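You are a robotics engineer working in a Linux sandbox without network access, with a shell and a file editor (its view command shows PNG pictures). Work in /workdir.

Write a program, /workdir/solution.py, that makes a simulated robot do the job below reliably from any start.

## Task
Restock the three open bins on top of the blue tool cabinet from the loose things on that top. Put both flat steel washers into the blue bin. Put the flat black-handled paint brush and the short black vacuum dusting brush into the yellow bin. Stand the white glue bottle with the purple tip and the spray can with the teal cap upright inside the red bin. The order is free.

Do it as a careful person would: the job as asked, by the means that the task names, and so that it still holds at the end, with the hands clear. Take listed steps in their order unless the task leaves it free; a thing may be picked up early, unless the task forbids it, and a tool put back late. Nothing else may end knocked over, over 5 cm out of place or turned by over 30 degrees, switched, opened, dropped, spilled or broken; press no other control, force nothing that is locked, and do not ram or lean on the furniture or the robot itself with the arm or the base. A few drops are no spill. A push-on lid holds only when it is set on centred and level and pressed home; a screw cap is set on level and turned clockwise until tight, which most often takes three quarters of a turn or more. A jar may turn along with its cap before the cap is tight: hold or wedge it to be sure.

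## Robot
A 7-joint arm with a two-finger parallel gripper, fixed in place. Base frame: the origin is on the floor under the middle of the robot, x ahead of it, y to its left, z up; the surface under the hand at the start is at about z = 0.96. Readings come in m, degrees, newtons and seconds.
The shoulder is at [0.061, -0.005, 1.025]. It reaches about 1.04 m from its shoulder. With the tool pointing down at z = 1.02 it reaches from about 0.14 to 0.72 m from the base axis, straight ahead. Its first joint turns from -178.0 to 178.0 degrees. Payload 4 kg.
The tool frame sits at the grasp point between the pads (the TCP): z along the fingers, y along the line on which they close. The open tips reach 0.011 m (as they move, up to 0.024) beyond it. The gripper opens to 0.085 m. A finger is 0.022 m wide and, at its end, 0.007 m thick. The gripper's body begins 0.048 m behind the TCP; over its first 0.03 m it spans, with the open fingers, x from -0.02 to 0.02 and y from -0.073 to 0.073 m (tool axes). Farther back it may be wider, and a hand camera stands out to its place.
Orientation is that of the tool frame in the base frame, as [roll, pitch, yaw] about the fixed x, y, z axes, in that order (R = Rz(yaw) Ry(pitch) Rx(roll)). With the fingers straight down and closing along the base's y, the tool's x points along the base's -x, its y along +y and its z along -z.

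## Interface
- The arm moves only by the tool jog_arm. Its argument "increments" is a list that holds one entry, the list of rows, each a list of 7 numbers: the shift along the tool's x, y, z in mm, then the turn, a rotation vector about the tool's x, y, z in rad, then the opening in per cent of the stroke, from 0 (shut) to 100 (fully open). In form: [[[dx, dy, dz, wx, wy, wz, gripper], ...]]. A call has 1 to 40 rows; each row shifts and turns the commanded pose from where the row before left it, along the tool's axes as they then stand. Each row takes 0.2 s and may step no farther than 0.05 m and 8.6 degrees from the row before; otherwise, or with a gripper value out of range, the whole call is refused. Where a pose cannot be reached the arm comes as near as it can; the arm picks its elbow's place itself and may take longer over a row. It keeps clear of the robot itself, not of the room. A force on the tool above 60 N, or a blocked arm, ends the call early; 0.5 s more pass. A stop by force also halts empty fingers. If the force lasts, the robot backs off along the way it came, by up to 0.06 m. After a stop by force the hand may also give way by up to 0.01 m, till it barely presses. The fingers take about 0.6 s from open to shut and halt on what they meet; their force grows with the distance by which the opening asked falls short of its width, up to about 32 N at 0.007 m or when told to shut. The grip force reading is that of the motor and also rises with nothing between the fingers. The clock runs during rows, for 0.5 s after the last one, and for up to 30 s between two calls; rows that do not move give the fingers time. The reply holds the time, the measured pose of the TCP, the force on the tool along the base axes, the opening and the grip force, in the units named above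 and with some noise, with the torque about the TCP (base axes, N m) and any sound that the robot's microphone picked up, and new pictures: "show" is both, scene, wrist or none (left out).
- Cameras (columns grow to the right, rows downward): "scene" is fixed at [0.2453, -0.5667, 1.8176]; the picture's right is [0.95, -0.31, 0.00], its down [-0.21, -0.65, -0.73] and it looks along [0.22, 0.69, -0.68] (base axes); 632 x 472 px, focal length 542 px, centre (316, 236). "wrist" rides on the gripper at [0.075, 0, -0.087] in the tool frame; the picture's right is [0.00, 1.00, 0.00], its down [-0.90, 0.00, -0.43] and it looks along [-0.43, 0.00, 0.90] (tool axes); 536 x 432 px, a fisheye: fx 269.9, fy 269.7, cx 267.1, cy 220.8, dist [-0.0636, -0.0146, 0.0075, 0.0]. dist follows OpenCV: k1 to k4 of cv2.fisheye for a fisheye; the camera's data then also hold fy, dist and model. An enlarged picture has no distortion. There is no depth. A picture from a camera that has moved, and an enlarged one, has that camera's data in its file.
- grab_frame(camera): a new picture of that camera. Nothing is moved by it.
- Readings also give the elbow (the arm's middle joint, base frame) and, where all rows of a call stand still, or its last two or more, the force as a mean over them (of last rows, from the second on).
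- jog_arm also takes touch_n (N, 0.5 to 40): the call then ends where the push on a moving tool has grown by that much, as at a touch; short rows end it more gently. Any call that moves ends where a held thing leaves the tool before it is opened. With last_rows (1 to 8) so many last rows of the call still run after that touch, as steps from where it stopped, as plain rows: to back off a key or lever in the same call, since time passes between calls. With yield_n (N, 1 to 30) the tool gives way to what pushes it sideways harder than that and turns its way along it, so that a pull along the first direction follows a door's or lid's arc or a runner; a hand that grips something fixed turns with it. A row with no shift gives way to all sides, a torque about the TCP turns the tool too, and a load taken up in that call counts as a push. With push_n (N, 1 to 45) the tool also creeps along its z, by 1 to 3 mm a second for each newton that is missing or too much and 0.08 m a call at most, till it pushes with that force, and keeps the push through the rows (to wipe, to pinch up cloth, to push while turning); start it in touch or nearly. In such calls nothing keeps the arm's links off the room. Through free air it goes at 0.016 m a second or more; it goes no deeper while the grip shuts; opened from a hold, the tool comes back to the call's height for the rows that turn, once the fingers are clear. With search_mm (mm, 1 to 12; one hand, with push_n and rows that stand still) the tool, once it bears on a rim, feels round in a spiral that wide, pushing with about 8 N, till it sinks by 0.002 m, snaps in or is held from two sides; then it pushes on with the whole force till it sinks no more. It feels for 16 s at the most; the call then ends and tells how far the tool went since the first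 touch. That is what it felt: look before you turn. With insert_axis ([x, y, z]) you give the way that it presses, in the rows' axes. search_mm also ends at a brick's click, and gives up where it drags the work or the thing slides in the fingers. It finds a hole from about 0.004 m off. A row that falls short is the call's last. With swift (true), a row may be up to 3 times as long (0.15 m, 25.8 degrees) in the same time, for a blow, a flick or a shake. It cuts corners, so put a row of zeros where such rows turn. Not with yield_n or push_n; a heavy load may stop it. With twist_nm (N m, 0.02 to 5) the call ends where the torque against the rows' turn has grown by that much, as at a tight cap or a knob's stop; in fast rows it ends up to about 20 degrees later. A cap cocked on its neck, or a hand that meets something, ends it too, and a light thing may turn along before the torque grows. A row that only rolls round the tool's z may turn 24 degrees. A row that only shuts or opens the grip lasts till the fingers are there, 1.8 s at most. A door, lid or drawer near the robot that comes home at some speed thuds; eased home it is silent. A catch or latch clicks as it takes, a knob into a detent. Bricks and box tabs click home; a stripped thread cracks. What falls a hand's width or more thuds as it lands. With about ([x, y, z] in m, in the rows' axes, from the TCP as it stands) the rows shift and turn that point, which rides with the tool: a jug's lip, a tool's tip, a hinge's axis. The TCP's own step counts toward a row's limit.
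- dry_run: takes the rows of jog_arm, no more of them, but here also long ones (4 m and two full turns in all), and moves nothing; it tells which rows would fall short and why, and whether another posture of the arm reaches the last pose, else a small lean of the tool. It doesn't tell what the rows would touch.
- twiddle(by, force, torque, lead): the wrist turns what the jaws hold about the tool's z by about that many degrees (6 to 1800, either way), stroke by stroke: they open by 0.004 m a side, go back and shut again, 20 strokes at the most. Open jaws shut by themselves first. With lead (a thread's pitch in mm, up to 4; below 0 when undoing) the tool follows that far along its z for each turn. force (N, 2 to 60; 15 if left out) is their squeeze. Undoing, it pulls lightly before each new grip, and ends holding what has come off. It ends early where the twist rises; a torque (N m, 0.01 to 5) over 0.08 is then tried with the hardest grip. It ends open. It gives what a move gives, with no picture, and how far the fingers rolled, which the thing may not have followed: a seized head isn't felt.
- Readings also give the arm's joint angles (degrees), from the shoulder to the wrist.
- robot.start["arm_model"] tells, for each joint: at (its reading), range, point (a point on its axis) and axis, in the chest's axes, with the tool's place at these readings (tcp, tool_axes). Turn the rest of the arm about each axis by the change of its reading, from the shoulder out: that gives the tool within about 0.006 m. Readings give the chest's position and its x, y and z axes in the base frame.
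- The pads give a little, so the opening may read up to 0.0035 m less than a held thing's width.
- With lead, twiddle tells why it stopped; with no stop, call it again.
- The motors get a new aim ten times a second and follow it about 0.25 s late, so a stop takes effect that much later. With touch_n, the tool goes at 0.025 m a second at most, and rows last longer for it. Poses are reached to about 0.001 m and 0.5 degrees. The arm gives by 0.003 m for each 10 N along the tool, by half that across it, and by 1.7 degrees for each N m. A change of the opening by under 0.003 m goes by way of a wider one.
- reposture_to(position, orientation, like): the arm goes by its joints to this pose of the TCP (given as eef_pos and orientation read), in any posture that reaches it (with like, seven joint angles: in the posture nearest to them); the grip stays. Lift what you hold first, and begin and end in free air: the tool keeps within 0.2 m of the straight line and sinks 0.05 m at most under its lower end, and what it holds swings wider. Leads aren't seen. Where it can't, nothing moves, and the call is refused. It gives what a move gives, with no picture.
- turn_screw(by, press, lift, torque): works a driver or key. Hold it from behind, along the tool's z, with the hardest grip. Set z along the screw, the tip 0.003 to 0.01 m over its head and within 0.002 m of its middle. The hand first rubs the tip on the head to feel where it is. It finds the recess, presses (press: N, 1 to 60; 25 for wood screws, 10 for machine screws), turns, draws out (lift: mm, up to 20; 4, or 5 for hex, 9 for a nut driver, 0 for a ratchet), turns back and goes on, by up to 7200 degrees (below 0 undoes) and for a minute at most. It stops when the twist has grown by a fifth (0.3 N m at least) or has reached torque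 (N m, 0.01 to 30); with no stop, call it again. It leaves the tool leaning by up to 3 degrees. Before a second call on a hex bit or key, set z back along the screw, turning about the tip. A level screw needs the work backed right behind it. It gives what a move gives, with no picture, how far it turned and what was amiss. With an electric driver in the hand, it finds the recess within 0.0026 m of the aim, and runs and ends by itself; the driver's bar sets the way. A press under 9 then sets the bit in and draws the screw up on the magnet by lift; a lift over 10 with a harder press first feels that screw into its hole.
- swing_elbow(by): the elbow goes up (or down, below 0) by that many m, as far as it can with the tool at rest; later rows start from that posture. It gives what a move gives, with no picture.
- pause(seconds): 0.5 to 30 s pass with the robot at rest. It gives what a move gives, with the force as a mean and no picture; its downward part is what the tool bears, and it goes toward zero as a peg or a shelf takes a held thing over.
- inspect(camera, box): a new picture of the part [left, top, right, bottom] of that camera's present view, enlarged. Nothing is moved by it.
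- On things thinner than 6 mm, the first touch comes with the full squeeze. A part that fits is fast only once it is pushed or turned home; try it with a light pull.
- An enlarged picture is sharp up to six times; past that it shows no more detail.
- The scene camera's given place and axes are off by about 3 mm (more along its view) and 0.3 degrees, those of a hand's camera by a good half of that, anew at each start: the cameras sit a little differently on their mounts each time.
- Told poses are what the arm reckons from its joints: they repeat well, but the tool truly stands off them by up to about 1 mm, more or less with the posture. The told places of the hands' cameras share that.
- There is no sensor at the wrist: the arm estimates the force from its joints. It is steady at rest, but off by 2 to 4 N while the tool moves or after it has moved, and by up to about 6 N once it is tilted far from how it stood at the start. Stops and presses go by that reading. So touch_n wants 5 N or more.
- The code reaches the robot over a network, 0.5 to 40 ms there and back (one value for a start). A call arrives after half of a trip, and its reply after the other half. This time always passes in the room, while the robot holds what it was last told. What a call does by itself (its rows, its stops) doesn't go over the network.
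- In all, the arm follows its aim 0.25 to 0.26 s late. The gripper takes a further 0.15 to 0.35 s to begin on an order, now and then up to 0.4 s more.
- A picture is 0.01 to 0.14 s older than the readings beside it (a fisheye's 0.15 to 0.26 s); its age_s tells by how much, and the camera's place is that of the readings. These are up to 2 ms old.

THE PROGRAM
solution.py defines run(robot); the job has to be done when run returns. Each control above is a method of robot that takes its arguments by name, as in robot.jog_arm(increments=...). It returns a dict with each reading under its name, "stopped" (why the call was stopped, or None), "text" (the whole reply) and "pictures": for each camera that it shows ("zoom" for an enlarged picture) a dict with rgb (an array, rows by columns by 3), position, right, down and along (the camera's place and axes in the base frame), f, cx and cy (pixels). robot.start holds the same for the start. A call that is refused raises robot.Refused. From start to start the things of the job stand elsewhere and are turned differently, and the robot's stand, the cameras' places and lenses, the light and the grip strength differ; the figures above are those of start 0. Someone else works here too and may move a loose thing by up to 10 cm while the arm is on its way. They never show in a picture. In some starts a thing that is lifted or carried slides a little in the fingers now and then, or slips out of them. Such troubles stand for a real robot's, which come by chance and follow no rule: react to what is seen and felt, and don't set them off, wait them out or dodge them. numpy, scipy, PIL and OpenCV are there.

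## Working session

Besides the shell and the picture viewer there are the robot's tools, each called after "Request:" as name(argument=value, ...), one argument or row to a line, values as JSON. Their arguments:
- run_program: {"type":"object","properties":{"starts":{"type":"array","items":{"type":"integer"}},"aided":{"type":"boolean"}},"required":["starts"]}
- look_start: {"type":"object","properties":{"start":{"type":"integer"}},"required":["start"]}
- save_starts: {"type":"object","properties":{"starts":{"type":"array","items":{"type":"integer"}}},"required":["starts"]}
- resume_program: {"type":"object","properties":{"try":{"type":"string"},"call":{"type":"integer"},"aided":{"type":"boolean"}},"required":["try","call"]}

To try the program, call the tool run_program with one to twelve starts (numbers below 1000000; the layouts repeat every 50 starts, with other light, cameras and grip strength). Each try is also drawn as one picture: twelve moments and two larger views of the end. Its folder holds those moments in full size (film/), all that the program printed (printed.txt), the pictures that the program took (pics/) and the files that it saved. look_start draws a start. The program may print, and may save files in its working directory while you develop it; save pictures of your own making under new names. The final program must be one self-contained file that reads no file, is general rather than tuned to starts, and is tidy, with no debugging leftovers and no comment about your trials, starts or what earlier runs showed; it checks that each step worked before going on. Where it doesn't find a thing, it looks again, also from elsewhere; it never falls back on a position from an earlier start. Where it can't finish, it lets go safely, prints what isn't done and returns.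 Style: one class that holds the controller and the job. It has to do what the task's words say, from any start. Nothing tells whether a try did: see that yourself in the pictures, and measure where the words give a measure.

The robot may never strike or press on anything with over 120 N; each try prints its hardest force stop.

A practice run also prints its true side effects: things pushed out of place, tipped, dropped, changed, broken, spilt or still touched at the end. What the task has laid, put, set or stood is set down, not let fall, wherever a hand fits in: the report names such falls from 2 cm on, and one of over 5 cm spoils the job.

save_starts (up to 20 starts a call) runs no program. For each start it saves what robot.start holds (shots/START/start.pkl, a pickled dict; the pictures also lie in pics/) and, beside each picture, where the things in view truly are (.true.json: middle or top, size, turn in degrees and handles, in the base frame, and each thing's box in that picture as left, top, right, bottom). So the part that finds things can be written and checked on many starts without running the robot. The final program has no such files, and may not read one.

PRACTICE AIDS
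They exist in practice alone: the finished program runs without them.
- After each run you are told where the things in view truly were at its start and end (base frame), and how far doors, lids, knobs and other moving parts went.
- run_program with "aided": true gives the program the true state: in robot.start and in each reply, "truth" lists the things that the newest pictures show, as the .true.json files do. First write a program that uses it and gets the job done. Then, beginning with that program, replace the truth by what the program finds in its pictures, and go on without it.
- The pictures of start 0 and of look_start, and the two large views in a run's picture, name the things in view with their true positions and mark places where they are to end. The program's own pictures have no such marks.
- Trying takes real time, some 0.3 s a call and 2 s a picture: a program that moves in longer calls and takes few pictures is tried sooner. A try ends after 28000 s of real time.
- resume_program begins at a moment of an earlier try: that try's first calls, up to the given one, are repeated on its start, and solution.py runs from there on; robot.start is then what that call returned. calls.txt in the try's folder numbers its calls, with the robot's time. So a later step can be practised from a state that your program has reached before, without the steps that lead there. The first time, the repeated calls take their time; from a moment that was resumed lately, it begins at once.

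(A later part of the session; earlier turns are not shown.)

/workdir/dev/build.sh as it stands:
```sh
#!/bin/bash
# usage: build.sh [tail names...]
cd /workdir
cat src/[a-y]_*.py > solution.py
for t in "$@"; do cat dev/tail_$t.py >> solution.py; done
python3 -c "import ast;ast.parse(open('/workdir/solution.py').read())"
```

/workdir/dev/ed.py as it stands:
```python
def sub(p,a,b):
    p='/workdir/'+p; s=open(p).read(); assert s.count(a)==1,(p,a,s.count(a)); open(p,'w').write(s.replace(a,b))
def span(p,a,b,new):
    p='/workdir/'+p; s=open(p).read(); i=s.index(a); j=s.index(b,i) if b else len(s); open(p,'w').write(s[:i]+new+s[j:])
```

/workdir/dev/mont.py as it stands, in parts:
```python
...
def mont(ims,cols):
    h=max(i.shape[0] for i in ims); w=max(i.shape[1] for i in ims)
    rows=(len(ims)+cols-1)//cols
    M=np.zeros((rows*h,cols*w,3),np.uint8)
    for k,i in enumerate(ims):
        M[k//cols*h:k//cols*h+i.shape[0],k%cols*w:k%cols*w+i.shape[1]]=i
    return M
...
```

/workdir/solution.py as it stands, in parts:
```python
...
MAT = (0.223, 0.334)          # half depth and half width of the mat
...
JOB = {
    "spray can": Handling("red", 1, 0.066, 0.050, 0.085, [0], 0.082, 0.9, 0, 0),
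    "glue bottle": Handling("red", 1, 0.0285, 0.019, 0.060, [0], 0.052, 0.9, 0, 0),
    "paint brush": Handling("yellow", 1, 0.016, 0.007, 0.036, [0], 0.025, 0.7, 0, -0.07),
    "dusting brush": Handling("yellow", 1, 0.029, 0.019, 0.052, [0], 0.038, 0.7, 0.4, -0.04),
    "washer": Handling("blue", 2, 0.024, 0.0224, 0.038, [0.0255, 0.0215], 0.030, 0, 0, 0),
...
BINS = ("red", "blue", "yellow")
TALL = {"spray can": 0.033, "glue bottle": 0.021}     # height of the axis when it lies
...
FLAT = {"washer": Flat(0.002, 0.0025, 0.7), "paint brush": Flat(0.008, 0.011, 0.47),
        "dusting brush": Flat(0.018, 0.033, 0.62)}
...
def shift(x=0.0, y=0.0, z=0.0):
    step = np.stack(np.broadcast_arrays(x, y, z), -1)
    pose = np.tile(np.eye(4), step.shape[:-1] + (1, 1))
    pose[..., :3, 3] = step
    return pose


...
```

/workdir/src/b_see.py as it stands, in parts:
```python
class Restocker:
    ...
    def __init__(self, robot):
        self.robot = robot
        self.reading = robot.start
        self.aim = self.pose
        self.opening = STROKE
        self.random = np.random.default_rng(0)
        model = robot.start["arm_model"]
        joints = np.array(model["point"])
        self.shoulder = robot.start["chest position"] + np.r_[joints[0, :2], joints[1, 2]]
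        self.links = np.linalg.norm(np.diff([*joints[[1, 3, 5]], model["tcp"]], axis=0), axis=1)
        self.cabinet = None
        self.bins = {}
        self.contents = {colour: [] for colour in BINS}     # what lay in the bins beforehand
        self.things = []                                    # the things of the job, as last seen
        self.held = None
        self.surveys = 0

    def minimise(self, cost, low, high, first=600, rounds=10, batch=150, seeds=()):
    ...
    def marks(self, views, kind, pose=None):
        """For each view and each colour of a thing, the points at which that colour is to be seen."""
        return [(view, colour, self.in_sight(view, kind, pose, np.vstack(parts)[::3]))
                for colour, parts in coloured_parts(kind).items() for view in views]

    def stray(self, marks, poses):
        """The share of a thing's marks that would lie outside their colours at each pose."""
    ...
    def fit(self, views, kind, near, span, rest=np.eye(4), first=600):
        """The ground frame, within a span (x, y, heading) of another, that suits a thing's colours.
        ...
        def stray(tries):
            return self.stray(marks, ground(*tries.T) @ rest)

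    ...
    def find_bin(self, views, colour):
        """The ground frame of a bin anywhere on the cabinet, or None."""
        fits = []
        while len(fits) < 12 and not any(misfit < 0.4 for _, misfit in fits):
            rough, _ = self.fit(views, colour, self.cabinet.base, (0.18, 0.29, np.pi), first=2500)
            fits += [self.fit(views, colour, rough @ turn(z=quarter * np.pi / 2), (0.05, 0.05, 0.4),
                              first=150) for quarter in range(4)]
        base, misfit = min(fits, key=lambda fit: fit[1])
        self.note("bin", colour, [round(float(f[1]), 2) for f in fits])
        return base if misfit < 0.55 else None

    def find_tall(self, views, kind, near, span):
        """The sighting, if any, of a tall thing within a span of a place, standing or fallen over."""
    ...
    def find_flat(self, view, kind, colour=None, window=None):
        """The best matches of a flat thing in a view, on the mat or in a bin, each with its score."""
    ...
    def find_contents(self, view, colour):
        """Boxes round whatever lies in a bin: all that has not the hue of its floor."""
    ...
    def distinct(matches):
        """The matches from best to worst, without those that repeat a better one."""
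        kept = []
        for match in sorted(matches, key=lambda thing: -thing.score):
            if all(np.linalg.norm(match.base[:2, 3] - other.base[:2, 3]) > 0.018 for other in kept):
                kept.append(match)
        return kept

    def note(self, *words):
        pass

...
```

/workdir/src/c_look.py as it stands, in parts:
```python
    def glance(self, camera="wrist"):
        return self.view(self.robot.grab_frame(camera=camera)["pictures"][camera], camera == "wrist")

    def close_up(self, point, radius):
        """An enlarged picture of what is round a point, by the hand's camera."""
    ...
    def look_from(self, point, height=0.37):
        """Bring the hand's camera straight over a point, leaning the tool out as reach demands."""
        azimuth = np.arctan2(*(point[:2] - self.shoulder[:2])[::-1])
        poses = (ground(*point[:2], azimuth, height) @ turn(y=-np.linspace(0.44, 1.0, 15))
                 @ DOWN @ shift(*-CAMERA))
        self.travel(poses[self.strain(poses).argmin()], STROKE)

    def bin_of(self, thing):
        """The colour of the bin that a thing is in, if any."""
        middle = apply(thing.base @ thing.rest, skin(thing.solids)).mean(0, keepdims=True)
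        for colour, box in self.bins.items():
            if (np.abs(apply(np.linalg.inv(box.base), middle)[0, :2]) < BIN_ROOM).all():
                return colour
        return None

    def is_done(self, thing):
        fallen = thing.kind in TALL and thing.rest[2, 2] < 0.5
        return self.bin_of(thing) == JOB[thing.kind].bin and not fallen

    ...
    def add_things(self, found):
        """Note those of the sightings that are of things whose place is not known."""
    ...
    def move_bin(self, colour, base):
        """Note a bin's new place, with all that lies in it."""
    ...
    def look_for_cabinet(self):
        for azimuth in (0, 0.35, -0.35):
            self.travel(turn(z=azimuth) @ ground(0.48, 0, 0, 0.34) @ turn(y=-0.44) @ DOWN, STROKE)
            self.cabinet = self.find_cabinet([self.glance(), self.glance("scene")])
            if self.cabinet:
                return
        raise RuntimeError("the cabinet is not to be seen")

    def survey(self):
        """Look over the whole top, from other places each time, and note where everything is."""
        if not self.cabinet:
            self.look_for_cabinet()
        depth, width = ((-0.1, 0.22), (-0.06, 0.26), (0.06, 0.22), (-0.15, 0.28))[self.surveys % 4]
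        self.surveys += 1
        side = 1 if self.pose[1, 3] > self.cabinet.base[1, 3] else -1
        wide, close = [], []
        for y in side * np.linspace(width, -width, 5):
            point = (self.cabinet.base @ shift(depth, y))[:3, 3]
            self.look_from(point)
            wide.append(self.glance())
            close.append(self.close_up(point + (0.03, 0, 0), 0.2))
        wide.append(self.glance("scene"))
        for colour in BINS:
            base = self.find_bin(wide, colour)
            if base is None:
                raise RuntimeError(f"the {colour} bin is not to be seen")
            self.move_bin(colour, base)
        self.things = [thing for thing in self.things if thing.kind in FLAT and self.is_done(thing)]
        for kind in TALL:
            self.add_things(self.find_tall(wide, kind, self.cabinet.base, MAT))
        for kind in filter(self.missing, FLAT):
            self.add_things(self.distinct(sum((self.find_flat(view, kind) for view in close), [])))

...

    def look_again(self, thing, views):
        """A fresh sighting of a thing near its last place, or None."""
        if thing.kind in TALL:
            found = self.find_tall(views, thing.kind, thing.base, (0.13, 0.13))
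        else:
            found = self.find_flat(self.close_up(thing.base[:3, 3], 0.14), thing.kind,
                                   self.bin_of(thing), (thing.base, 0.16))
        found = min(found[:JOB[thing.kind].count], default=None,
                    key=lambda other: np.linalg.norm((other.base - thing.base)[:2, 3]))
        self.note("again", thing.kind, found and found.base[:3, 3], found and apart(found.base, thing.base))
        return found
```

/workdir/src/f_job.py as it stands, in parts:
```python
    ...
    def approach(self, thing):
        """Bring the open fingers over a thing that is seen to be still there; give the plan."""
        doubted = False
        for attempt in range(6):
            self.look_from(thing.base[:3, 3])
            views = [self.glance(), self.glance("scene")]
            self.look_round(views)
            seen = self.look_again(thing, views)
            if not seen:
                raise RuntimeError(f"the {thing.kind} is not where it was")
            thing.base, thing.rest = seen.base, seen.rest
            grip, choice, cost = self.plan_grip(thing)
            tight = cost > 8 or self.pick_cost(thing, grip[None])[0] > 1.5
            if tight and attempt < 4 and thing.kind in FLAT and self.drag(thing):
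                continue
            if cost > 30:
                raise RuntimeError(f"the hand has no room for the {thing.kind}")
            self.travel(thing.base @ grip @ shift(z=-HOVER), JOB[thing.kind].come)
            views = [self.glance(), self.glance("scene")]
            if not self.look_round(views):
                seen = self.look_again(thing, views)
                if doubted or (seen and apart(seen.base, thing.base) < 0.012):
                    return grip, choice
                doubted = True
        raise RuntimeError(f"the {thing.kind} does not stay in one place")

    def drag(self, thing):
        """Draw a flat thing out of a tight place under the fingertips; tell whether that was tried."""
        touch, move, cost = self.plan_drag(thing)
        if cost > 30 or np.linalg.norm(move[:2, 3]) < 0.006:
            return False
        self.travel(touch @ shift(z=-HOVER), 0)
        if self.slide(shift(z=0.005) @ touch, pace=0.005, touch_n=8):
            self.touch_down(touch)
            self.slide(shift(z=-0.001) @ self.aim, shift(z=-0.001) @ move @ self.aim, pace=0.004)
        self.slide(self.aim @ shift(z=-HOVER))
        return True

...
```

```bash
cd /workdir; python3 - <<'EOF'
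import sys; sys.path.insert(0,'dev')
from ed import *
C='src/c_look.py'
span(C,'    def survey(','    def look_again','''    def sweep(self, depth):
        """Wide and close views from a row of places across the top, a little different each time."""
        side = 1 if self.pose[1, 3] > self.cabinet.base[1, 3] else -1
        depth, width = self.random.uniform((depth - 0.02, 0.21), (depth + 0.02, 0.26))
        wide, close = [], []
        for y in side * np.linspace(width, -width, 5):
            point = (self.cabinet.base @ shift(depth, y))[:3, 3]
            self.look_from(point)
            wide.append(self.glance())
            close.append(self.close_up(point + (0.03, 0, 0), 0.2))
        return wide + [self.glance("scene")], close

    def survey(self):
        """Look over the top, and while something is missing into the bins and from farther back."""
        if not self.cabinet:
            self.look_for_cabinet()
        self.things = [thing for thing in self.things if thing.kind in FLAT and self.is_done(thing)]
        wide, close = self.sweep(-0.1)
        for colour in BINS:
            self.move_bin(colour, self.find_bin(wide, colour))
        for kind in TALL:
            self.add_things(self.find_tall(wide, kind, self.cabinet.base, MAT))
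        for colour in BINS:
            self.locate_bin(wide, colour)
        self.add_flat_things(close)
        for colour in BINS:
            if any(map(self.missing, JOB)):
                self.look_into(colour)
        if any(map(self.missing, FLAT)):
            self.add_flat_things(self.sweep(0.06)[1])

    def add_flat_things(self, views):
        for kind in filter(self.missing, FLAT):
            self.add_things(self.distinct(sum((self.find_flat(view, kind) for view in views), [])))

    def locate_bin(self, views, colour):
        """Note just where a bin is, at its last place or near it."""
        for span in ((0.015, 0.015, 0.1), (0.12, 0.12, 0.5)):
            base, misfit = self.fit(views, colour, self.bins[colour].base, span)
            self.note("refit", colour, misfit)
            if misfit < 0.45:
                return self.move_bin(colour, base)
        raise RuntimeError(f"the {colour} bin is not to be seen")

    def look_into(self, colour):
        """Look into a bin from above: note its place, what it held before, and what has come in."""
        middle = self.bins[colour].base[:3, 3]
        self.look_from(middle + self.random.uniform((-0.05, -0.01, 0), (-0.01, 0.01, 0)))
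        wide, close = [self.glance(), self.glance("scene")], self.close_up(middle, 0.15)
        self.locate_bin(wide, colour)
        self.look_round(wide)
        for kind in filter(self.missing, JOB):
            self.add_things(self.find_flat(close, kind, colour) if kind in FLAT
                            else self.find_tall(wide, kind, self.bins[colour].base, (0.13, 0.13)))
        if not any(self.bin_of(thing) == colour for thing in self.things):
            self.contents[colour] = self.find_contents(close, colour)

    def look_round(self, views):
        """Follow the tall things that are seen to have been moved; tell whether any was."""
        moved = False
        for thing in [thing for thing in self.things if thing.kind in TALL]:
            base, misfit = self.fit(views, thing.kind, thing.base, (0.12, 0.12, 0.4), thing.rest, 300)
            before, after = (self.stray(self.marks(views, thing.kind, pose), pose)
                             for pose in (thing.base @ thing.rest, base @ thing.rest))
            self.note("round", thing.kind, before, after, misfit, np.linalg.norm((base - thing.base)[:2, 3]))
            if misfit < 0.4 and after < before - 0.15:
                self.note("MOVED", thing.kind)
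                thing.base, moved = base, True
        return moved

''')
B='src/b_see.py'
sub(B,'''        """The ground frame of a bin anywhere on the cabinet, or None."""''','''        """The likeliest ground frame of a bin, anywhere on the cabinet."""''')
sub(B,'''        base, misfit = min(fits, key=lambda fit: fit[1])
''','')
sub(B,'''        return base if misfit < 0.55 else None''','''        return min(fits, key=lambda fit: fit[1])[0]''')
sub(B,'''        self.surveys = 0
''','')
F='src/f_job.py'
sub(F,'''        for colour in BINS:
            if any(map(self.missing, JOB)):
                self.look_into(colour)
''','')
sub(F,'''            thing.base, thing.rest = seen.base, seen.rest
''','''            aside = np.linalg.norm((seen.base - thing.base)[:2, 3])
            thing.base, thing.rest = seen.base, seen.rest
            if aside > 0.03:
                continue
''')
sub(F,'''        for attempt in range(6):''','''        for attempt in range(8):''')
sub(F,'''attempt < 4 and''','''attempt < 5 and''')
sub(F,'''@ move @ self.aim, pace=0.004)
''','''@ move @ self.aim, pace=0.004)
            thing.base = move @ thing.base
''')
EOF
dev/build.sh log; grep -n surveys solution.py
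```

```text
(no output)
```

Request:
run_program(
  starts=[100,101,102,103,104,105,106,107],
  aided=true,
)

```text
start 100: the program ran to its end; ended at 476 s after 339 calls; force stops 0; side effects: none; picture: runs/020_start100/film.png
truly, at the start (base frame, m): washer middle [0.362, -0.086, 0.961], turned -111.0 degrees; parts bin middle [0.657, 0.03, 1.022], turned -90.0 degrees; washer middle [0.409, 0.181, 0.961], turned -120.0 degrees; black-handled paint brush middle [0.531, 0.15, 0.966], turned -90.0 degrees; parts bin middle [0.657, 0.25, 1.022], turned -90.0 degrees; black dusting brush attachment middle [0.458, 0.252, 0.979], turned -87.0 degrees; glue bottle middle [0.452, 0.069, 1.047], turned -167.0 degrees; contact cleaner can middle [0.419, -0.082, 1.041], turned 170.0 degrees; lid middle [0.419, -0.082, 1.113], turned 170.0 degrees; toothbrush middle [0.655, 0.208, 0.972], turned 0.0 degrees
truly, at the end (base frame, m): washer middle [0.653, 0.025, 0.965], turned -145.0 degrees; parts bin middle [0.657, 0.03, 1.022], turned -90.0 degrees; washer middle [0.624, 0.059, 0.965], turned -103.0 degrees; black-handled paint brush middle [0.656, 0.244, 0.97], turned -89.0 degrees; parts bin middle [0.657, 0.249, 1.022], turned -90.0 degrees; black dusting brush attachment middle [0.681, 0.268, 0.991], turned -53.0 degrees; glue bottle middle [0.642, -0.147, 1.051], turned -167.0 degrees; contact cleaner can middle [0.549, -0.139, 1.045], turned 168.0 degrees; lid middle [0.549, -0.139, 1.117], turned 168.0 degrees; parts bin middle [0.602, -0.152, 1.022], turned -96.0 degrees; top tool cabinet drawer middle [0.458, 0.03, 0.841], slid to 0.0 (shut 0.0, open 0.375)
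truly, parts that move: top tool cabinet drawer slides from 0 (shut) to 375 (open) mm: 0 at the start, 0 to 0 on the way, 0 at the end
Looking again: the blue bin is not to be seen.
Looking again: the grip on the washer failed.
Looking again: the yellow bin is not to be seen.
Looking again: the washer slipped out of the fingers.

start 101: the program ran to its end; ended at 295 s after 176 calls; force stops 0; side effects: none; picture: runs/020_start101/film.png
truly, at the start (base frame, m): washer middle [0.566, 0.051, 0.961], turned 118.0 degrees; parts bin middle [0.757, 0.03, 1.022], turned -90.0 degrees; washer middle [0.485, 0.165, 0.961], turned -14.0 degrees; black-handled paint brush middle [0.631, 0.15, 0.966], turned -90.0 degrees; parts bin middle [0.757, 0.25, 1.022], turned -90.0 degrees; black dusting brush attachment middle [0.558, 0.252, 0.979], turned -87.0 degrees; glue bottle middle [0.478, -0.154, 1.047], turned -37.0 degrees; parts bin top [0.757, -0.19, 0.964], turned -90.0 degrees; contact cleaner can middle [0.543, -0.252, 1.041], turned -59.0 degrees
truly, at the end (base frame, m): washer middle [0.74, 0.015, 0.965], turned -40.0 degrees; parts bin middle [0.756, 0.03, 1.022], turned -90.0 degrees; washer middle [0.72, 0.061, 0.965], turned 86.0 degrees; black-handled paint brush middle [0.754, 0.245, 0.97], turned -89.0 degrees; parts bin middle [0.757, 0.25, 1.022], turned -90.0 degrees; black dusting brush attachment middle [0.724, 0.268, 0.987], turned -69.0 degrees; glue bottle middle [0.704, -0.179, 1.051], turned -37.0 degrees; parts bin top [0.757, -0.19, 0.964], turned -90.0 degrees; contact cleaner can middle [0.801, -0.184, 1.045], turned -57.0 degrees; lid middle [0.801, -0.184, 1.117], turned -57.0 degrees; top tool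 cabinet drawer middle [0.558, 0.03, 0.841], slid to 0.0 (shut 0.0, open 0.375); parts bin middle [0.757, -0.19, 1.022], turned -90.0 degrees
truly, parts that move: top tool cabinet drawer slides from 0 (shut) to 375 (open) mm: 0 at the start, 0 to 0 on the way, 0 at the end; second tool cabinet drawer slides from 0 (shut) to 375 (open) mm: 0 at the start, 0 to 0 on the way, 0 at the end; third tool cabinet drawer slides from 0 (shut) to 375 (open) mm: 0 at the start, 0 to 0 on the way, 0 at the end

start 102: the program ran to its end; ended at 297 s after 181 calls; force stops 0; side effects: none; picture: runs/020_start102/film.png
truly, at the start (base frame, m): washer middle [0.392, 0.013, 0.961], turned -95.0 degrees; parts bin middle [0.657, 0.08, 1.022], turned -90.0 degrees; washer middle [0.476, 0.031, 0.961], turned 61.0 degrees; black-handled paint brush middle [0.531, 0.2, 0.966], turned -90.0 degrees; parts bin middle [0.657, 0.3, 1.022], turned -90.0 degrees; black dusting brush attachment middle [0.458, 0.302, 0.979], turned -87.0 degrees; glue bottle middle [0.408, -0.113, 1.047], turned -65.0 degrees; parts bin top [0.657, -0.14, 0.964], turned -90.0 degrees; contact cleaner can middle [0.466, -0.204, 1.041], turned 171.0 degrees
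truly, at the end (base frame, m): washer middle [0.602, 0.07, 0.965], turned -137.0 degrees; parts bin middle [0.658, 0.081, 1.022], turned -90.0 degrees; washer middle [0.655, 0.069, 0.965], turned -112.0 degrees; black-handled paint brush middle [0.653, 0.302, 0.97], turned -90.0 degrees; parts bin middle [0.657, 0.302, 1.022], turned -90.0 degrees; black dusting brush attachment middle [0.623, 0.318, 0.989], turned -59.0 degrees; glue bottle middle [0.604, -0.124, 1.051], turned -65.0 degrees; parts bin top [0.657, -0.14, 0.964], turned -90.0 degrees; contact cleaner can middle [0.704, -0.133, 1.045], turned 171.0 degrees; lid middle [0.704, -0.133, 1.117], turned 171.0 degrees; top tool cabinet drawer middle [0.458, 0.08, 0.841], slid to 0.0 (shut 0.0, open 0.375); parts bin middle [0.657, -0.14, 1.022], turned -90.0 degrees
truly, parts that move: top tool cabinet drawer slides from 0 (shut) to 375 (open) mm: 0 at the start, 0 to 0 on the way, 0 at the end; second tool cabinet drawer slides from 0 (shut) to 375 (open) mm: 0 at the start, 0 to 0 on the way, 0 at the end; third tool cabinet drawer slides from 0 (shut) to 375 (open) mm: 0 at the start, 0 to 0 on the way, 0 at the end

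start 103: the program ran to its end; ended at 572 s after 440 calls; force stops 0; side effects: none; picture: runs/020_start103/film.png
truly, at the start (base frame, m): washer middle [0.571, -0.008, 0.961], turned -129.0 degrees; parts bin middle [0.757, 0.08, 1.022], turned -90.0 degrees; washer middle [0.469, 0.083, 0.961], turned 88.0 degrees; black-handled paint brush middle [0.631, 0.2, 0.966], turned -90.0 degrees; parts bin middle [0.757, 0.3, 1.022], turned -90.0 degrees; black dusting brush attachment middle [0.558, 0.302, 0.979], turned -87.0 degrees; glue bottle middle [0.503, -0.012, 1.047], turned 140.0 degrees; parts bin top [0.706, -0.174, 0.964], turned 91.0 degrees; contact cleaner can middle [0.52, -0.146, 1.041], turned -5.0 degrees
truly, at the end (base frame, m): washer middle [0.718, 0.051, 0.965], turned -150.0 degrees; parts bin middle [0.757, 0.08, 1.022], turned -90.0 degrees; washer middle [0.73, 0.093, 0.965], turned 126.0 degrees; black-handled paint brush middle [0.75, 0.293, 0.97], turned -90.0 degrees; parts bin middle [0.757, 0.3, 1.022], turned -90.0 degrees; black dusting brush attachment middle [0.748, 0.328, 0.985], turned -68.0 degrees; glue bottle middle [0.656, -0.16, 1.051], turned 140.0 degrees; parts bin top [0.706, -0.174, 0.964], turned 91.0 degrees; contact cleaner can middle [0.751, -0.165, 1.045], turned -5.0 degrees; lid middle [0.751, -0.165, 1.117], turned -5.0 degrees; parts bin middle [0.706, -0.174, 1.022], turned 91.0 degrees; top tool cabinet drawer middle [0.558, 0.08, 0.841], slid to 0.0 (shut 0.0, open 0.375)
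truly, parts that move: top tool cabinet drawer slides from 0 (shut) to 375 (open) mm: 0 at the start, 0 to 0 on the way, 0 at the end; second tool cabinet drawer slides from 0 (shut) to 375 (open) mm: 0 at the start, 0 to 0 on the way, 0 at the end; third tool cabinet drawer slides from 0 (shut) to 375 (open) mm: 0 at the start, 0 to 0 on the way, 0 at the end
Looking again: the grip on the washer failed.
Looking again: the grip on the washer failed.
Looking again: the grip on the washer failed.
Looking again: the grip on the washer failed.
Looking again: the grip on the washer failed.
Looking again: the grip on the washer failed.
Looking again: the grip on the washer failed.
Looking again: the grip on the washer failed.
Looking again: the washer slipped out of the fingers.

start 104: the program ran to its end; ended at 388 s after 239 calls; force stops 0; side effects: none; picture: runs/020_start104/film.png
truly, at the start (base frame, m): washer middle [0.631, -0.08, 0.961], turned 148.0 degrees; parts bin middle [0.707, 0.03, 1.022], turned -90.0 degrees; washer middle [0.407, -0.076, 0.961], turned -70.0 degrees; black-handled paint brush middle [0.581, 0.15, 0.966], turned -90.0 degrees; parts bin middle [0.707, 0.25, 1.022], turned -90.0 degrees; black dusting brush attachment middle [0.508, 0.252, 0.979], turned -87.0 degrees; glue bottle middle [0.513, -0.102, 1.047], turned 66.0 degrees; parts bin top [0.715, -0.217, 0.964], turned 94.0 degrees; contact cleaner can middle [0.442, -0.217, 1.041], turned 21.0 degrees; lid middle [0.442, -0.217, 1.113], turned 21.0 degrees
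truly, at the end (base frame, m): washer middle [0.653, -0.011, 0.965], turned 32.0 degrees; parts bin middle [0.707, 0.03, 1.022], turned -90.0 degrees; washer middle [0.684, 0.02, 0.965], turned -111.0 degrees; black-handled paint brush middle [0.711, 0.267, 0.97], turned -72.0 degrees; parts bin middle [0.707, 0.25, 1.022], turned -90.0 degrees; black dusting brush attachment middle [0.737, 0.253, 0.993], turned -48.0 degrees; glue bottle middle [0.659, -0.209, 1.051], turned 66.0 degrees; parts bin top [0.715, -0.217, 0.964], turned 94.0 degrees; contact cleaner can middle [0.756, -0.205, 1.045], turned 21.0 degrees; lid middle [0.756, -0.205, 1.117], turned 21.0 degrees; top tool cabinet drawer middle [0.508, 0.03, 0.841], slid to 0.0 (shut 0.0, open 0.375)
truly, parts that move: top tool cabinet drawer slides from 0 (shut) to 375 (open) mm: 0 at the start, 0 to 0 on the way, 0 at the end; second tool cabinet drawer slides from 0 (shut) to 375 (open) mm: 0 at the start, 0 to 0 on the way, 0 at the end
Looking again: the grip on the washer failed.
Looking again: the washer slipped out of the fingers.

start 105: the program ran to its end; ended at 288 s after 174 calls; force stops 0; side effects: none; picture: runs/020_start105/film.png
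truly, at the start (base frame, m): washer middle [0.439, 0.191, 0.961], turned -174.0 degrees; parts bin middle [0.707, 0.03, 1.022], turned -90.0 degrees; washer middle [0.519, -0.03, 0.961], turned -153.0 degrees; black-handled paint brush middle [0.581, 0.15, 0.966], turned -90.0 degrees; parts bin middle [0.707, 0.25, 1.022], turned -90.0 degrees; black dusting brush attachment middle [0.508, 0.252, 0.979], turned -87.0 degrees; glue bottle middle [0.441, 0.127, 1.047], turned -54.0 degrees; contact cleaner can middle [0.439, -0.249, 1.041], turned 84.0 degrees
truly, at the end (base frame, m): washer middle [0.669, -0.003, 0.965], turned 114.0 degrees; parts bin middle [0.707, 0.03, 1.022], turned -90.0 degrees; washer middle [0.705, 0.044, 0.965], turned -171.0 degrees; black-handled paint brush middle [0.698, 0.249, 0.97], turned -90.0 degrees; parts bin middle [0.707, 0.25, 1.022], turned -90.0 degrees; black dusting brush attachment middle [0.685, 0.269, 0.994], turned -51.0 degrees; glue bottle middle [0.59, -0.154, 1.051], turned -54.0 degrees; parts bin top [0.645, -0.181, 0.964], turned 79.0 degrees; contact cleaner can middle [0.689, -0.182, 1.045], turned 84.0 degrees; lid middle [0.689, -0.182, 1.117], turned 84.0 degrees; parts bin middle [0.645, -0.181, 1.022], turned 79.0 degrees; top tool cabinet drawer middle [0.508, 0.03, 0.841], slid to 0.0 (shut 0.0, open 0.375); toothbrush middle [0.705, 0.208, 0.972], turned 0.0 degrees
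truly, parts that move: top tool cabinet drawer slides from 0 (shut) to 375 (open) mm: 0 at the start, 0 to 0 on the way, 0 at the end; second tool cabinet drawer slides from 0 (shut) to 375 (open) mm: 0 at the start, 0 to 0 on the way, 0 at the end; third tool cabinet drawer slides from 0 (shut) to 375 (open) mm: 0 at the start, 0 to 0 on the way, 0 at the end

start 106: the program ran to its end; ended at 873 s after 615 calls; force stops 0; side effects: contact cleaner tipped; contact cleaner/cap was pushed out of place; contact cleaner/cap came off; contact cleaner was dropped, not set down; contact cleaner/cap was dropped, not set down; picture: runs/020_start106/film.png
truly, at the start (base frame, m): washer middle [0.459, 0.054, 0.961], turned 140.0 degrees; parts bin middle [0.707, -0.02, 1.022], turned -90.0 degrees; washer middle [0.419, -0.039, 0.961], turned -95.0 degrees; black-handled paint brush middle [0.581, 0.1, 0.966], turned -90.0 degrees; parts bin middle [0.707, 0.2, 1.022], turned -90.0 degrees; black dusting brush attachment middle [0.508, 0.202, 0.979], turned -87.0 degrees; glue bottle middle [0.538, -0.103, 1.047], turned -45.0 degrees; parts bin top [0.716, -0.2, 0.964], turned -89.0 degrees; contact cleaner can middle [0.433, -0.288, 1.041], turned 146.0 degrees; lid middle [0.433, -0.288, 1.113], turned 146.0 degrees
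truly, at the end (base frame, m): washer middle [0.656, -0.018, 0.965], turned 96.0 degrees; parts bin middle [0.707, -0.02, 1.022], turned -90.0 degrees; washer middle [0.695, -0.014, 0.965], turned -61.0 degrees; black-handled paint brush middle [0.703, 0.201, 0.97], turned -90.0 degrees; parts bin middle [0.707, 0.2, 1.022], turned -90.0 degrees; black dusting brush attachment middle [0.687, 0.22, 0.992], turned -62.0 degrees; glue bottle middle [0.775, -0.173, 1.051], turned -44.0 degrees; parts bin top [0.716, -0.2, 0.964], turned -89.0 degrees; contact cleaner can middle [0.427, -0.177, 0.993], turned 174.0 degrees; parts bin middle [0.716, -0.2, 1.022], turned -89.0 degrees; top tool cabinet drawer middle [0.508, -0.02, 0.841], slid to 0.0 (shut 0.0, open 0.375); lid middle [0.712, -0.215, 0.987], turned -178.0 degrees
truly, parts that move: top tool cabinet drawer slides from 0 (shut) to 375 (open) mm: 0 at the start, 0 to 0 on the way, 0 at the end; second tool cabinet drawer slides from 0 (shut) to 375 (open) mm: 0 at the start, 0 to 0 on the way, 0 at the end; third tool cabinet drawer slides from 0 (shut) to 375 (open) mm: 0 at the start, 0 to 0 on the way, 0 at the end
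Looking again: the spray can is not to be seen in the red bin.
Looking again: the glue bottle does not go into the red bin.
Looking again: the glue bottle does not go into the red bin.
Looking again: the glue bottle does not go into the red bin.
Looking again: the glue bottle does not go into the red bin.
Looking again: a spray can is not to be seen.
Looking again: the spray can is not where it was.
Looking again: a spray can is not to be seen.
Looking again: the spray can is not where it was.
Looking again: the hand has no room for the spray can.
Not done: 1 spray can for the red bin.

start 107: the program ran to its end; ended at 284 s after 172 calls; force stops 0; side effects: none; picture: runs/020_start107/film.png
truly, at the start (base frame, m): washer middle [0.456, -0.007, 0.961], turned 87.0 degrees; parts bin middle [0.707, 0.03, 1.022], turned -90.0 degrees; washer middle [0.445, 0.074, 0.961], turned -116.0 degrees; black-handled paint brush middle [0.487, 0.139, 0.966], turned 90.0 degrees; parts bin middle [0.707, 0.25, 1.022], turned -90.0 degrees; black dusting brush attachment middle [0.508, 0.252, 0.979], turned -87.0 degrees; glue bottle middle [0.432, -0.076, 1.047], turned -164.0 degrees; contact cleaner can middle [0.455, -0.194, 1.041], turned -163.0 degrees; lid middle [0.455, -0.194, 1.113], turned -163.0 degrees; parts bin middle [0.65, -0.155, 1.022], turned 95.0 degrees
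truly, at the end (base frame, m): washer middle [0.674, 0.03, 0.965], turned 80.0 degrees; parts bin middle [0.707, 0.03, 1.022], turned -90.0 degrees; washer middle [0.706, 0.061, 0.965], turned -55.0 degrees; black-handled paint brush middle [0.706, 0.253, 0.97], turned 92.0 degrees; parts bin middle [0.707, 0.25, 1.022], turned -90.0 degrees; black dusting brush attachment middle [0.672, 0.278, 0.989], turned -74.0 degrees; glue bottle middle [0.585, -0.145, 1.051], turned -163.0 degrees; parts bin top [0.65, -0.155, 0.964], turned 95.0 degrees; contact cleaner can middle [0.692, -0.144, 1.045], turned -163.0 degrees; lid middle [0.692, -0.144, 1.117], turned -163.0 degrees; parts bin middle [0.65, -0.155, 1.022], turned 95.0 degrees; top tool cabinet drawer middle [0.508, 0.03, 0.841], slid to 0.0 (shut 0.0, open 0.375); toothbrush middle [0.705, 0.208, 0.972], turned 0.0 degrees
truly, parts that move: top tool cabinet drawer slides from 0 (shut) to 375 (open) mm: 0 at the start, 0 to 0 on the way, 0 at the end
```

```bash
cd /workdir; python3 dev/ev.py '020_*' | cut -c1-130; grep -A22 -m1 "plan spray" runs/020_start106/notes.txt | grep -E "jog|plan" | cut -c1-250
```

```text
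== 020_start100
#111 dust moved [ 2. -4.  0.] yaw -87.0 -87.0 tilt 91 91 hand dist 0.019 w 0.0286
#120 dust released/fell [ 2. 11. -3.] yaw -51.0 -53.0 tilt 93 106 hand dist 0.023 w 0.0381
#278 washer slid [-6.  1. -2.] yaw -111.0 -112.0 tilt 0 0 hand dist 0.031 w 0.0
== 020_start101
#116 dust released/fell [-3.  5. -6.] yaw -60.0 -69.0 tilt 88 98 hand dist 0.023 w 0.0375
== 020_start102
#96 bin moved [0. 2. 0.] yaw -90.0 -90.0 tilt 0 0 hand dist 0.043 w 0.0257
#120 dust released/fell [ 1.  7. -5.] yaw -49.0 -59.0 tilt 93 107 hand dist 0.018 w 0.0384
#143 washer moved [ 0.  0. 30.] yaw 61.0 61.0 tilt 0 0 hand dist 0.053 w 0.0231
#144 washer moved [172.  36. 122.] yaw 61.0 -107.0 tilt 0 13 hand dist 0.223 w 0.0231
#145 washer moved [4. 1. 0.] yaw -107.0 -112.0 tilt 13 14 hand dist 0.022 w 0.0231
#148 washer moved [   2.    1. -120.] yaw -112.0 -111.0 tilt 14 9 hand dist 0.098 w 0.0231
#149 washer moved [  1.   0. -25.] yaw -111.0 -111.0 tilt 9 9 hand dist 0.005 w 0.0231
#174 washer moved [  0.  -1. -24.] yaw -136.0 -136.0 tilt 7 7 hand dist 0.002 w 0.0236
== 020_start103
#112 dust released/fell [ 0.  5. -5.] yaw -55.0 -68.0 tilt 81 91 hand dist 0.027 w 0.0381
#130 washer moved [-13. -93.   0.] yaw -129.0 -132.0 tilt 0 0 hand dist 0.025 w 0.0375
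#397 washer moved [ 0.  0. 30.] yaw -131.0 -131.0 tilt 0 0 hand dist 0.053 w 0.0232
#398 washer moved [ 48.  41. -30.] yaw -131.0 -159.0 tilt 0 0 hand dist 0.191 w 0.0216
#426 washer moved [-6.  0.  0.] yaw -159.0 -160.0 tilt 0 0 hand dist 0.023 w 0.0249
#433 washer moved [  0.  -1. -26.] yaw -149.0 -149.0 tilt 2 2 hand dist 0.004 w 0.0232
== 020_start104
#112 dust released/fell [ 3. -5. -4.] yaw -49.0 -48.0 tilt 91 88 hand dist 0.024 w 0.0381
#129 washer slid [1. 9. 1.] yaw 148.0 150.0 tilt 0 0 hand dist 0.077 w 0.0
#180 washer released/fell [ 89.  73. -27.] yaw 146.0 32.0 tilt 0 0 hand dist 0.219 w 0.0218
#212 washer slid [-4. -1. -0.] yaw -70.0 -69.0 tilt 0 0 hand dist 0.042 w 0.0
== 020_start105
#114 dust released/fell [ 0. 15. -2.] yaw -52.0 -52.0 tilt 89 107 hand dist 0.032 w 0.0381
== 020_start106
#33 can released/fell [ 18. 111. -78.] yaw 145.0 170.0 tilt 0 90 hand dist 0.341 w 0.0648
#109 glue released/fell [-6. -5. -1.] yaw -45.0 -45.0 tilt 7 1 hand dist 0.063 w 0.0604
#176 glue released/fell [-5. -3. -1.] yaw -45.0 -45.0 tilt 4 0 hand dist 0.064 w 0.0604
#241 glue released/fell [-6. -7. -1.] yaw -44.0 -45.0 tilt 6 0 hand dist 0.063 w 0.0604
#325 dust released/fell [-1.  7. -2.] yaw -58.0 -62.0 tilt 93 107 hand dist 0.028 w 0.0384
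#418 can moved [-20.   2.   0.] yaw 171.0 174.0 tilt 90 90 hand dist 0.165 w 0.0292
#420 glue released/fell [-6. -4.  0.] yaw -45.0 -45.0 tilt 4 0 hand dist 0.063 w 0.0604
== 020_start107
#112 dust released/fell [ 0.  7. -4.] yaw -57.0 -74.0 tilt 86 105 hand dist 0.021 w 0.0382
    [21] plan spray can [-0.373, 0.535, 0.0, 0.0, 0.049, -0.012, -0.334, 0.28, 0.599, 0.005, -0.058, 0.022, 0.246] 0.56
#27 jog_arm 6  t 42.1 [0.4009, -0.278, 1.1609] [-179.7, -30.8, -21.4] F [0.5, 0.5, -0.5] w 0.0852 0.1 q [-62, -2, -12, 96, -17, 60, 34]  
#30 jog_arm 14 {'touch_n': 8} t 45.7 [0.43, -0.2886, 1.1089] [-179.7, -30.8, -21.4] F [0.0, -0.4, -1.0] w 0.0852 0.1 q [-59, 2, -13, 101, -16, 50, 32]  
#31 jog_arm 3  t 47.2 [0.43, -0.2885, 1.1093] [-179.7, -30.8, -21.4] F [0.1, -0.3, -1.3] w 0.0652 43.6 q [-59, 2, -13, 100, -16, 50, 32]  
#32 jog_arm 7  t 49.1 [0.4298, -0.2886, 1.1393] [-179.7, -30.8, -21.4] F [-0.5, -0.1, -4.3] w 0.0652 43.5 q [-59, 2, -13, 96, -15, 55, 31]  
#33 jog_arm 21  t 55.0 [0.699, -0.188, 1.2581] [-180.0, -30.7, -19.1] F [1.8, 1.6, -0.4] w 0.0648 42.8 q [-21, 34, -19, 28, 16, 88, -7]  
#36 jog_arm 29 {'touch_n': 8} t 61.4 [0.756, -0.202, 1.1393] [-180.0, -30.7, -19.1] F [0.2, 0.1, -1.0] w 0.0648 42.6 q [-23, 39, -20, 43, 18, 69, -10]  
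#37 jog_arm 25 {'touch_n': 6} t 66.9 [0.7573, -0.2027, 1.1054] [-180.0, -30.7, -19.1] F [1.3, 1.4, -0.4] w 0.0648 43.0 q [-24, 39, -20, 50, 18, 63, -12]  
#38 jog_arm 3  t 68.5 [0.7573, -0.2026, 1.1054] [-180.0, -30.7, -19.1] F [1.1, 1.0, -0.5] w 0.0828 0.1 q [-24, 39, -20, 50, 18, 63, -12]  
#39 jog_arm 17  t 72.4 [0.7, -0.1891, 1.2592] [-180.0, -30.7, -19.1] F [-0.5, -0.2, -2.1] w 0.0828 0.1 q [-21, 35, -19, 27, 16, 89, -7]  
```

```bash
cd /workdir; grep -A14 -m1 "plan spray" runs/020_start106/notes.txt | grep -E "way|placing"; python3 - <<'EOF'
import pickle,json,numpy as np
st,L=pickle.load(open('runs/020_start106/log.pkl','rb'))
for i in (31,32,33):
    r=L[i-1][2]; print(i,[ (t['name'],t.get('centre'),t.get('size'),t.get('tilt')) for t in r['truth'] if t['name'] in('lid','contact cleaner can','glue bottle')])
print(L[32][2]['text'][:900]); print(np.round(L[32][1]['increments'][0],1)[:,:3].tolist())
EOF
for d in runs/020_*; do grep -A22 -m1 "plan spray" $d/notes.txt | grep -E "jog" | sed -n '3,5p' | sed 's/.*\] F/F/; s/ q .*//' | tr '\n' ' '; echo; done
```

```text
    [21] way [0.0, 0.0, 0.0, 0.0, 0.0, 0.0, 0.0, 0.0] 0.0
    [22] placing [0.049, -0.004, -0.334, 0.334, 0.489, 0.004, -0.058, 0.014, 0.244] 0.119
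    [23] way [0.003, 0.013, 0.101, -0.04, -0.016, -0.002, 0.002, 0.002] 0.06
31 [('glue bottle', [0.538, -0.103, 1.047], [0.066, 0.042, 0.175], 0), ('contact cleaner can', [0.433, -0.289, 1.041], [0.066, 0.066, 0.162], 0), ('lid', [0.433, -0.289, 1.113], [0.066, 0.066, 0.046], 0)]
32 [('glue bottle', [0.538, -0.103, 1.047], [0.066, 0.042, 0.175], 0), ('contact cleaner can', [0.433, -0.289, 1.071], [0.066, 0.066, 0.162], 0), ('lid', [0.433, -0.289, 1.143], [0.066, 0.066, 0.046], 0)]
33 [('glue bottle', [0.538, -0.103, 1.047], [0.066, 0.042, 0.175], 0), ('contact cleaner can', [0.451, -0.178, 0.993], [0.066, 0.066, 0.162], 90), ('lid', [0.702, -0.189, 1.262], [0.066, 0.066, 0.046], 0)]
clock: 55.0
eef_pos: [0.699, -0.188, 1.2581]
orientation: [-180.0, -30.7, -19.1]
force: [1.8, 1.6, -0.4]
mean force: [1.11, 1.07, -0.69]
wrist_torque: [-0.17, 0.09, -0.24]
gripper_width: 0.0648
finger_force: 42.8
joint angles: [-21.0, 34.4, -18.9, 28.0, 16.1, 88.1, -7.1]
elbow: [0.2779, -0.0901, 1.373]
joints allow a turn about the tool's z of: [170.0, -190.0]
chest position: [-0.0, -0.0, 1.0247]
chest axes: [[1.0, 0.0, 0.0], [0.0, 1.0, 0.0], [0.0, 0.0, 1.0]]
heard: pop
[[10.0, -2.7, -17.6], [9.9, -2.8, -17.7], [9.7, -2.8, -17.8], [9.6, -2.9, -17.9], [9.4, -2.9, -17.9], [14.5, -13.0, 6.2], [14.5, -13.0, 6.3], [14.5, -12.9, 6.3], [14.5, -12.9, 6.4], [14.5, -12.9, 6.4], [14.5, -12.8, 6.5], [14.5, -12.8, 6.5], [14.5, -12.7, 6.6], [14.6, -12.7, 6.6], [14.6, -12.7, 6.7], [14.6, -12.6, 6.8], [14.6, -12.6, 6.8], [14.6, -12.5, 6.9], [10.8, -7.2, 9.2], [0.0, 0.0, 0.0], [0.0, 0.0, 0.0]]
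F [-0.4, -0.9, -0.5] w 0.0653 33.2 F [0.9, 2.0, -3.7] w 0.0649 33.7 F [0.7, 0.7, -3.1] w 0.0649 33.4 
F [-2.3, -0.6, 0.2] w 0.066 36.4 F [-0.5, -1.7, -3.8] w 0.066 36.3 F [0.7, -0.9, -2.6] w 0.066 36.6 
F [-0.1, 3.2, 2.2] w 0.066 20.2 F [-1.8, 0.8, -4.8] w 0.066 19.5 F [-1.5, 0.6, -4.5] w 0.066 20.2 
F [3.1, -2.6, 3.0] w 0.0655 25.1 F [1.1, -0.5, -2.1] w 0.0655 25.6 F [2.4, -1.2, -2.7] w 0.0655 25.5 
F [-1.3, 1.0, 0.1] w 0.0653 42.3 F [-0.8, 1.5, -4.9] w 0.0653 42.3 F [0.1, 0.5, -1.9] w 0.0646 42.3 
F [-0.9, -0.6, 1.4] w 0.066 25.4 F [-0.8, 0.0, -4.0] w 0.066 24.9 F [-2.7, -0.7, -3.4] w 0.066 25.0 
F [0.1, -0.3, -1.3] w 0.0652 43.6 F [-0.5, -0.1, -4.3] w 0.0652 43.5 F [1.8, 1.6, -0.4] w 0.0648 42.8 
F [-3.5, 0.0, 0.4] w 0.0659 41.6 F [-3.1, 0.1, -2.2] w 0.0659 42.3 F [-2.5, -0.6, -2.4] w 0.0659 41.9 
```

```bash
cd /workdir; python3 - <<'EOF'
import pickle,cv2,sys
sys.path.insert(0,'dev'); from mont import mont
st,L=pickle.load(open('runs/020_start106/log.pkl','rb'))
ims=[list(L[i-1][2]['pictures'].values())[0]['rgb'][...,::-1] for i in (28,29,34,35)]
z=[ (i,r) for i,(n,k,r) in enumerate(L,1) if n=='inspect' and i>40]
print([i for i,_ in z[:8]])
ims+=[z[k][1]['pictures']['zoom']['rgb'][...,::-1] for k in (1,2)]
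cv2.imwrite('dev/v.png',mont(ims,3))
EOF
```

```text
[43, 46, 49, 52, 55, 58, 63, 67]
```

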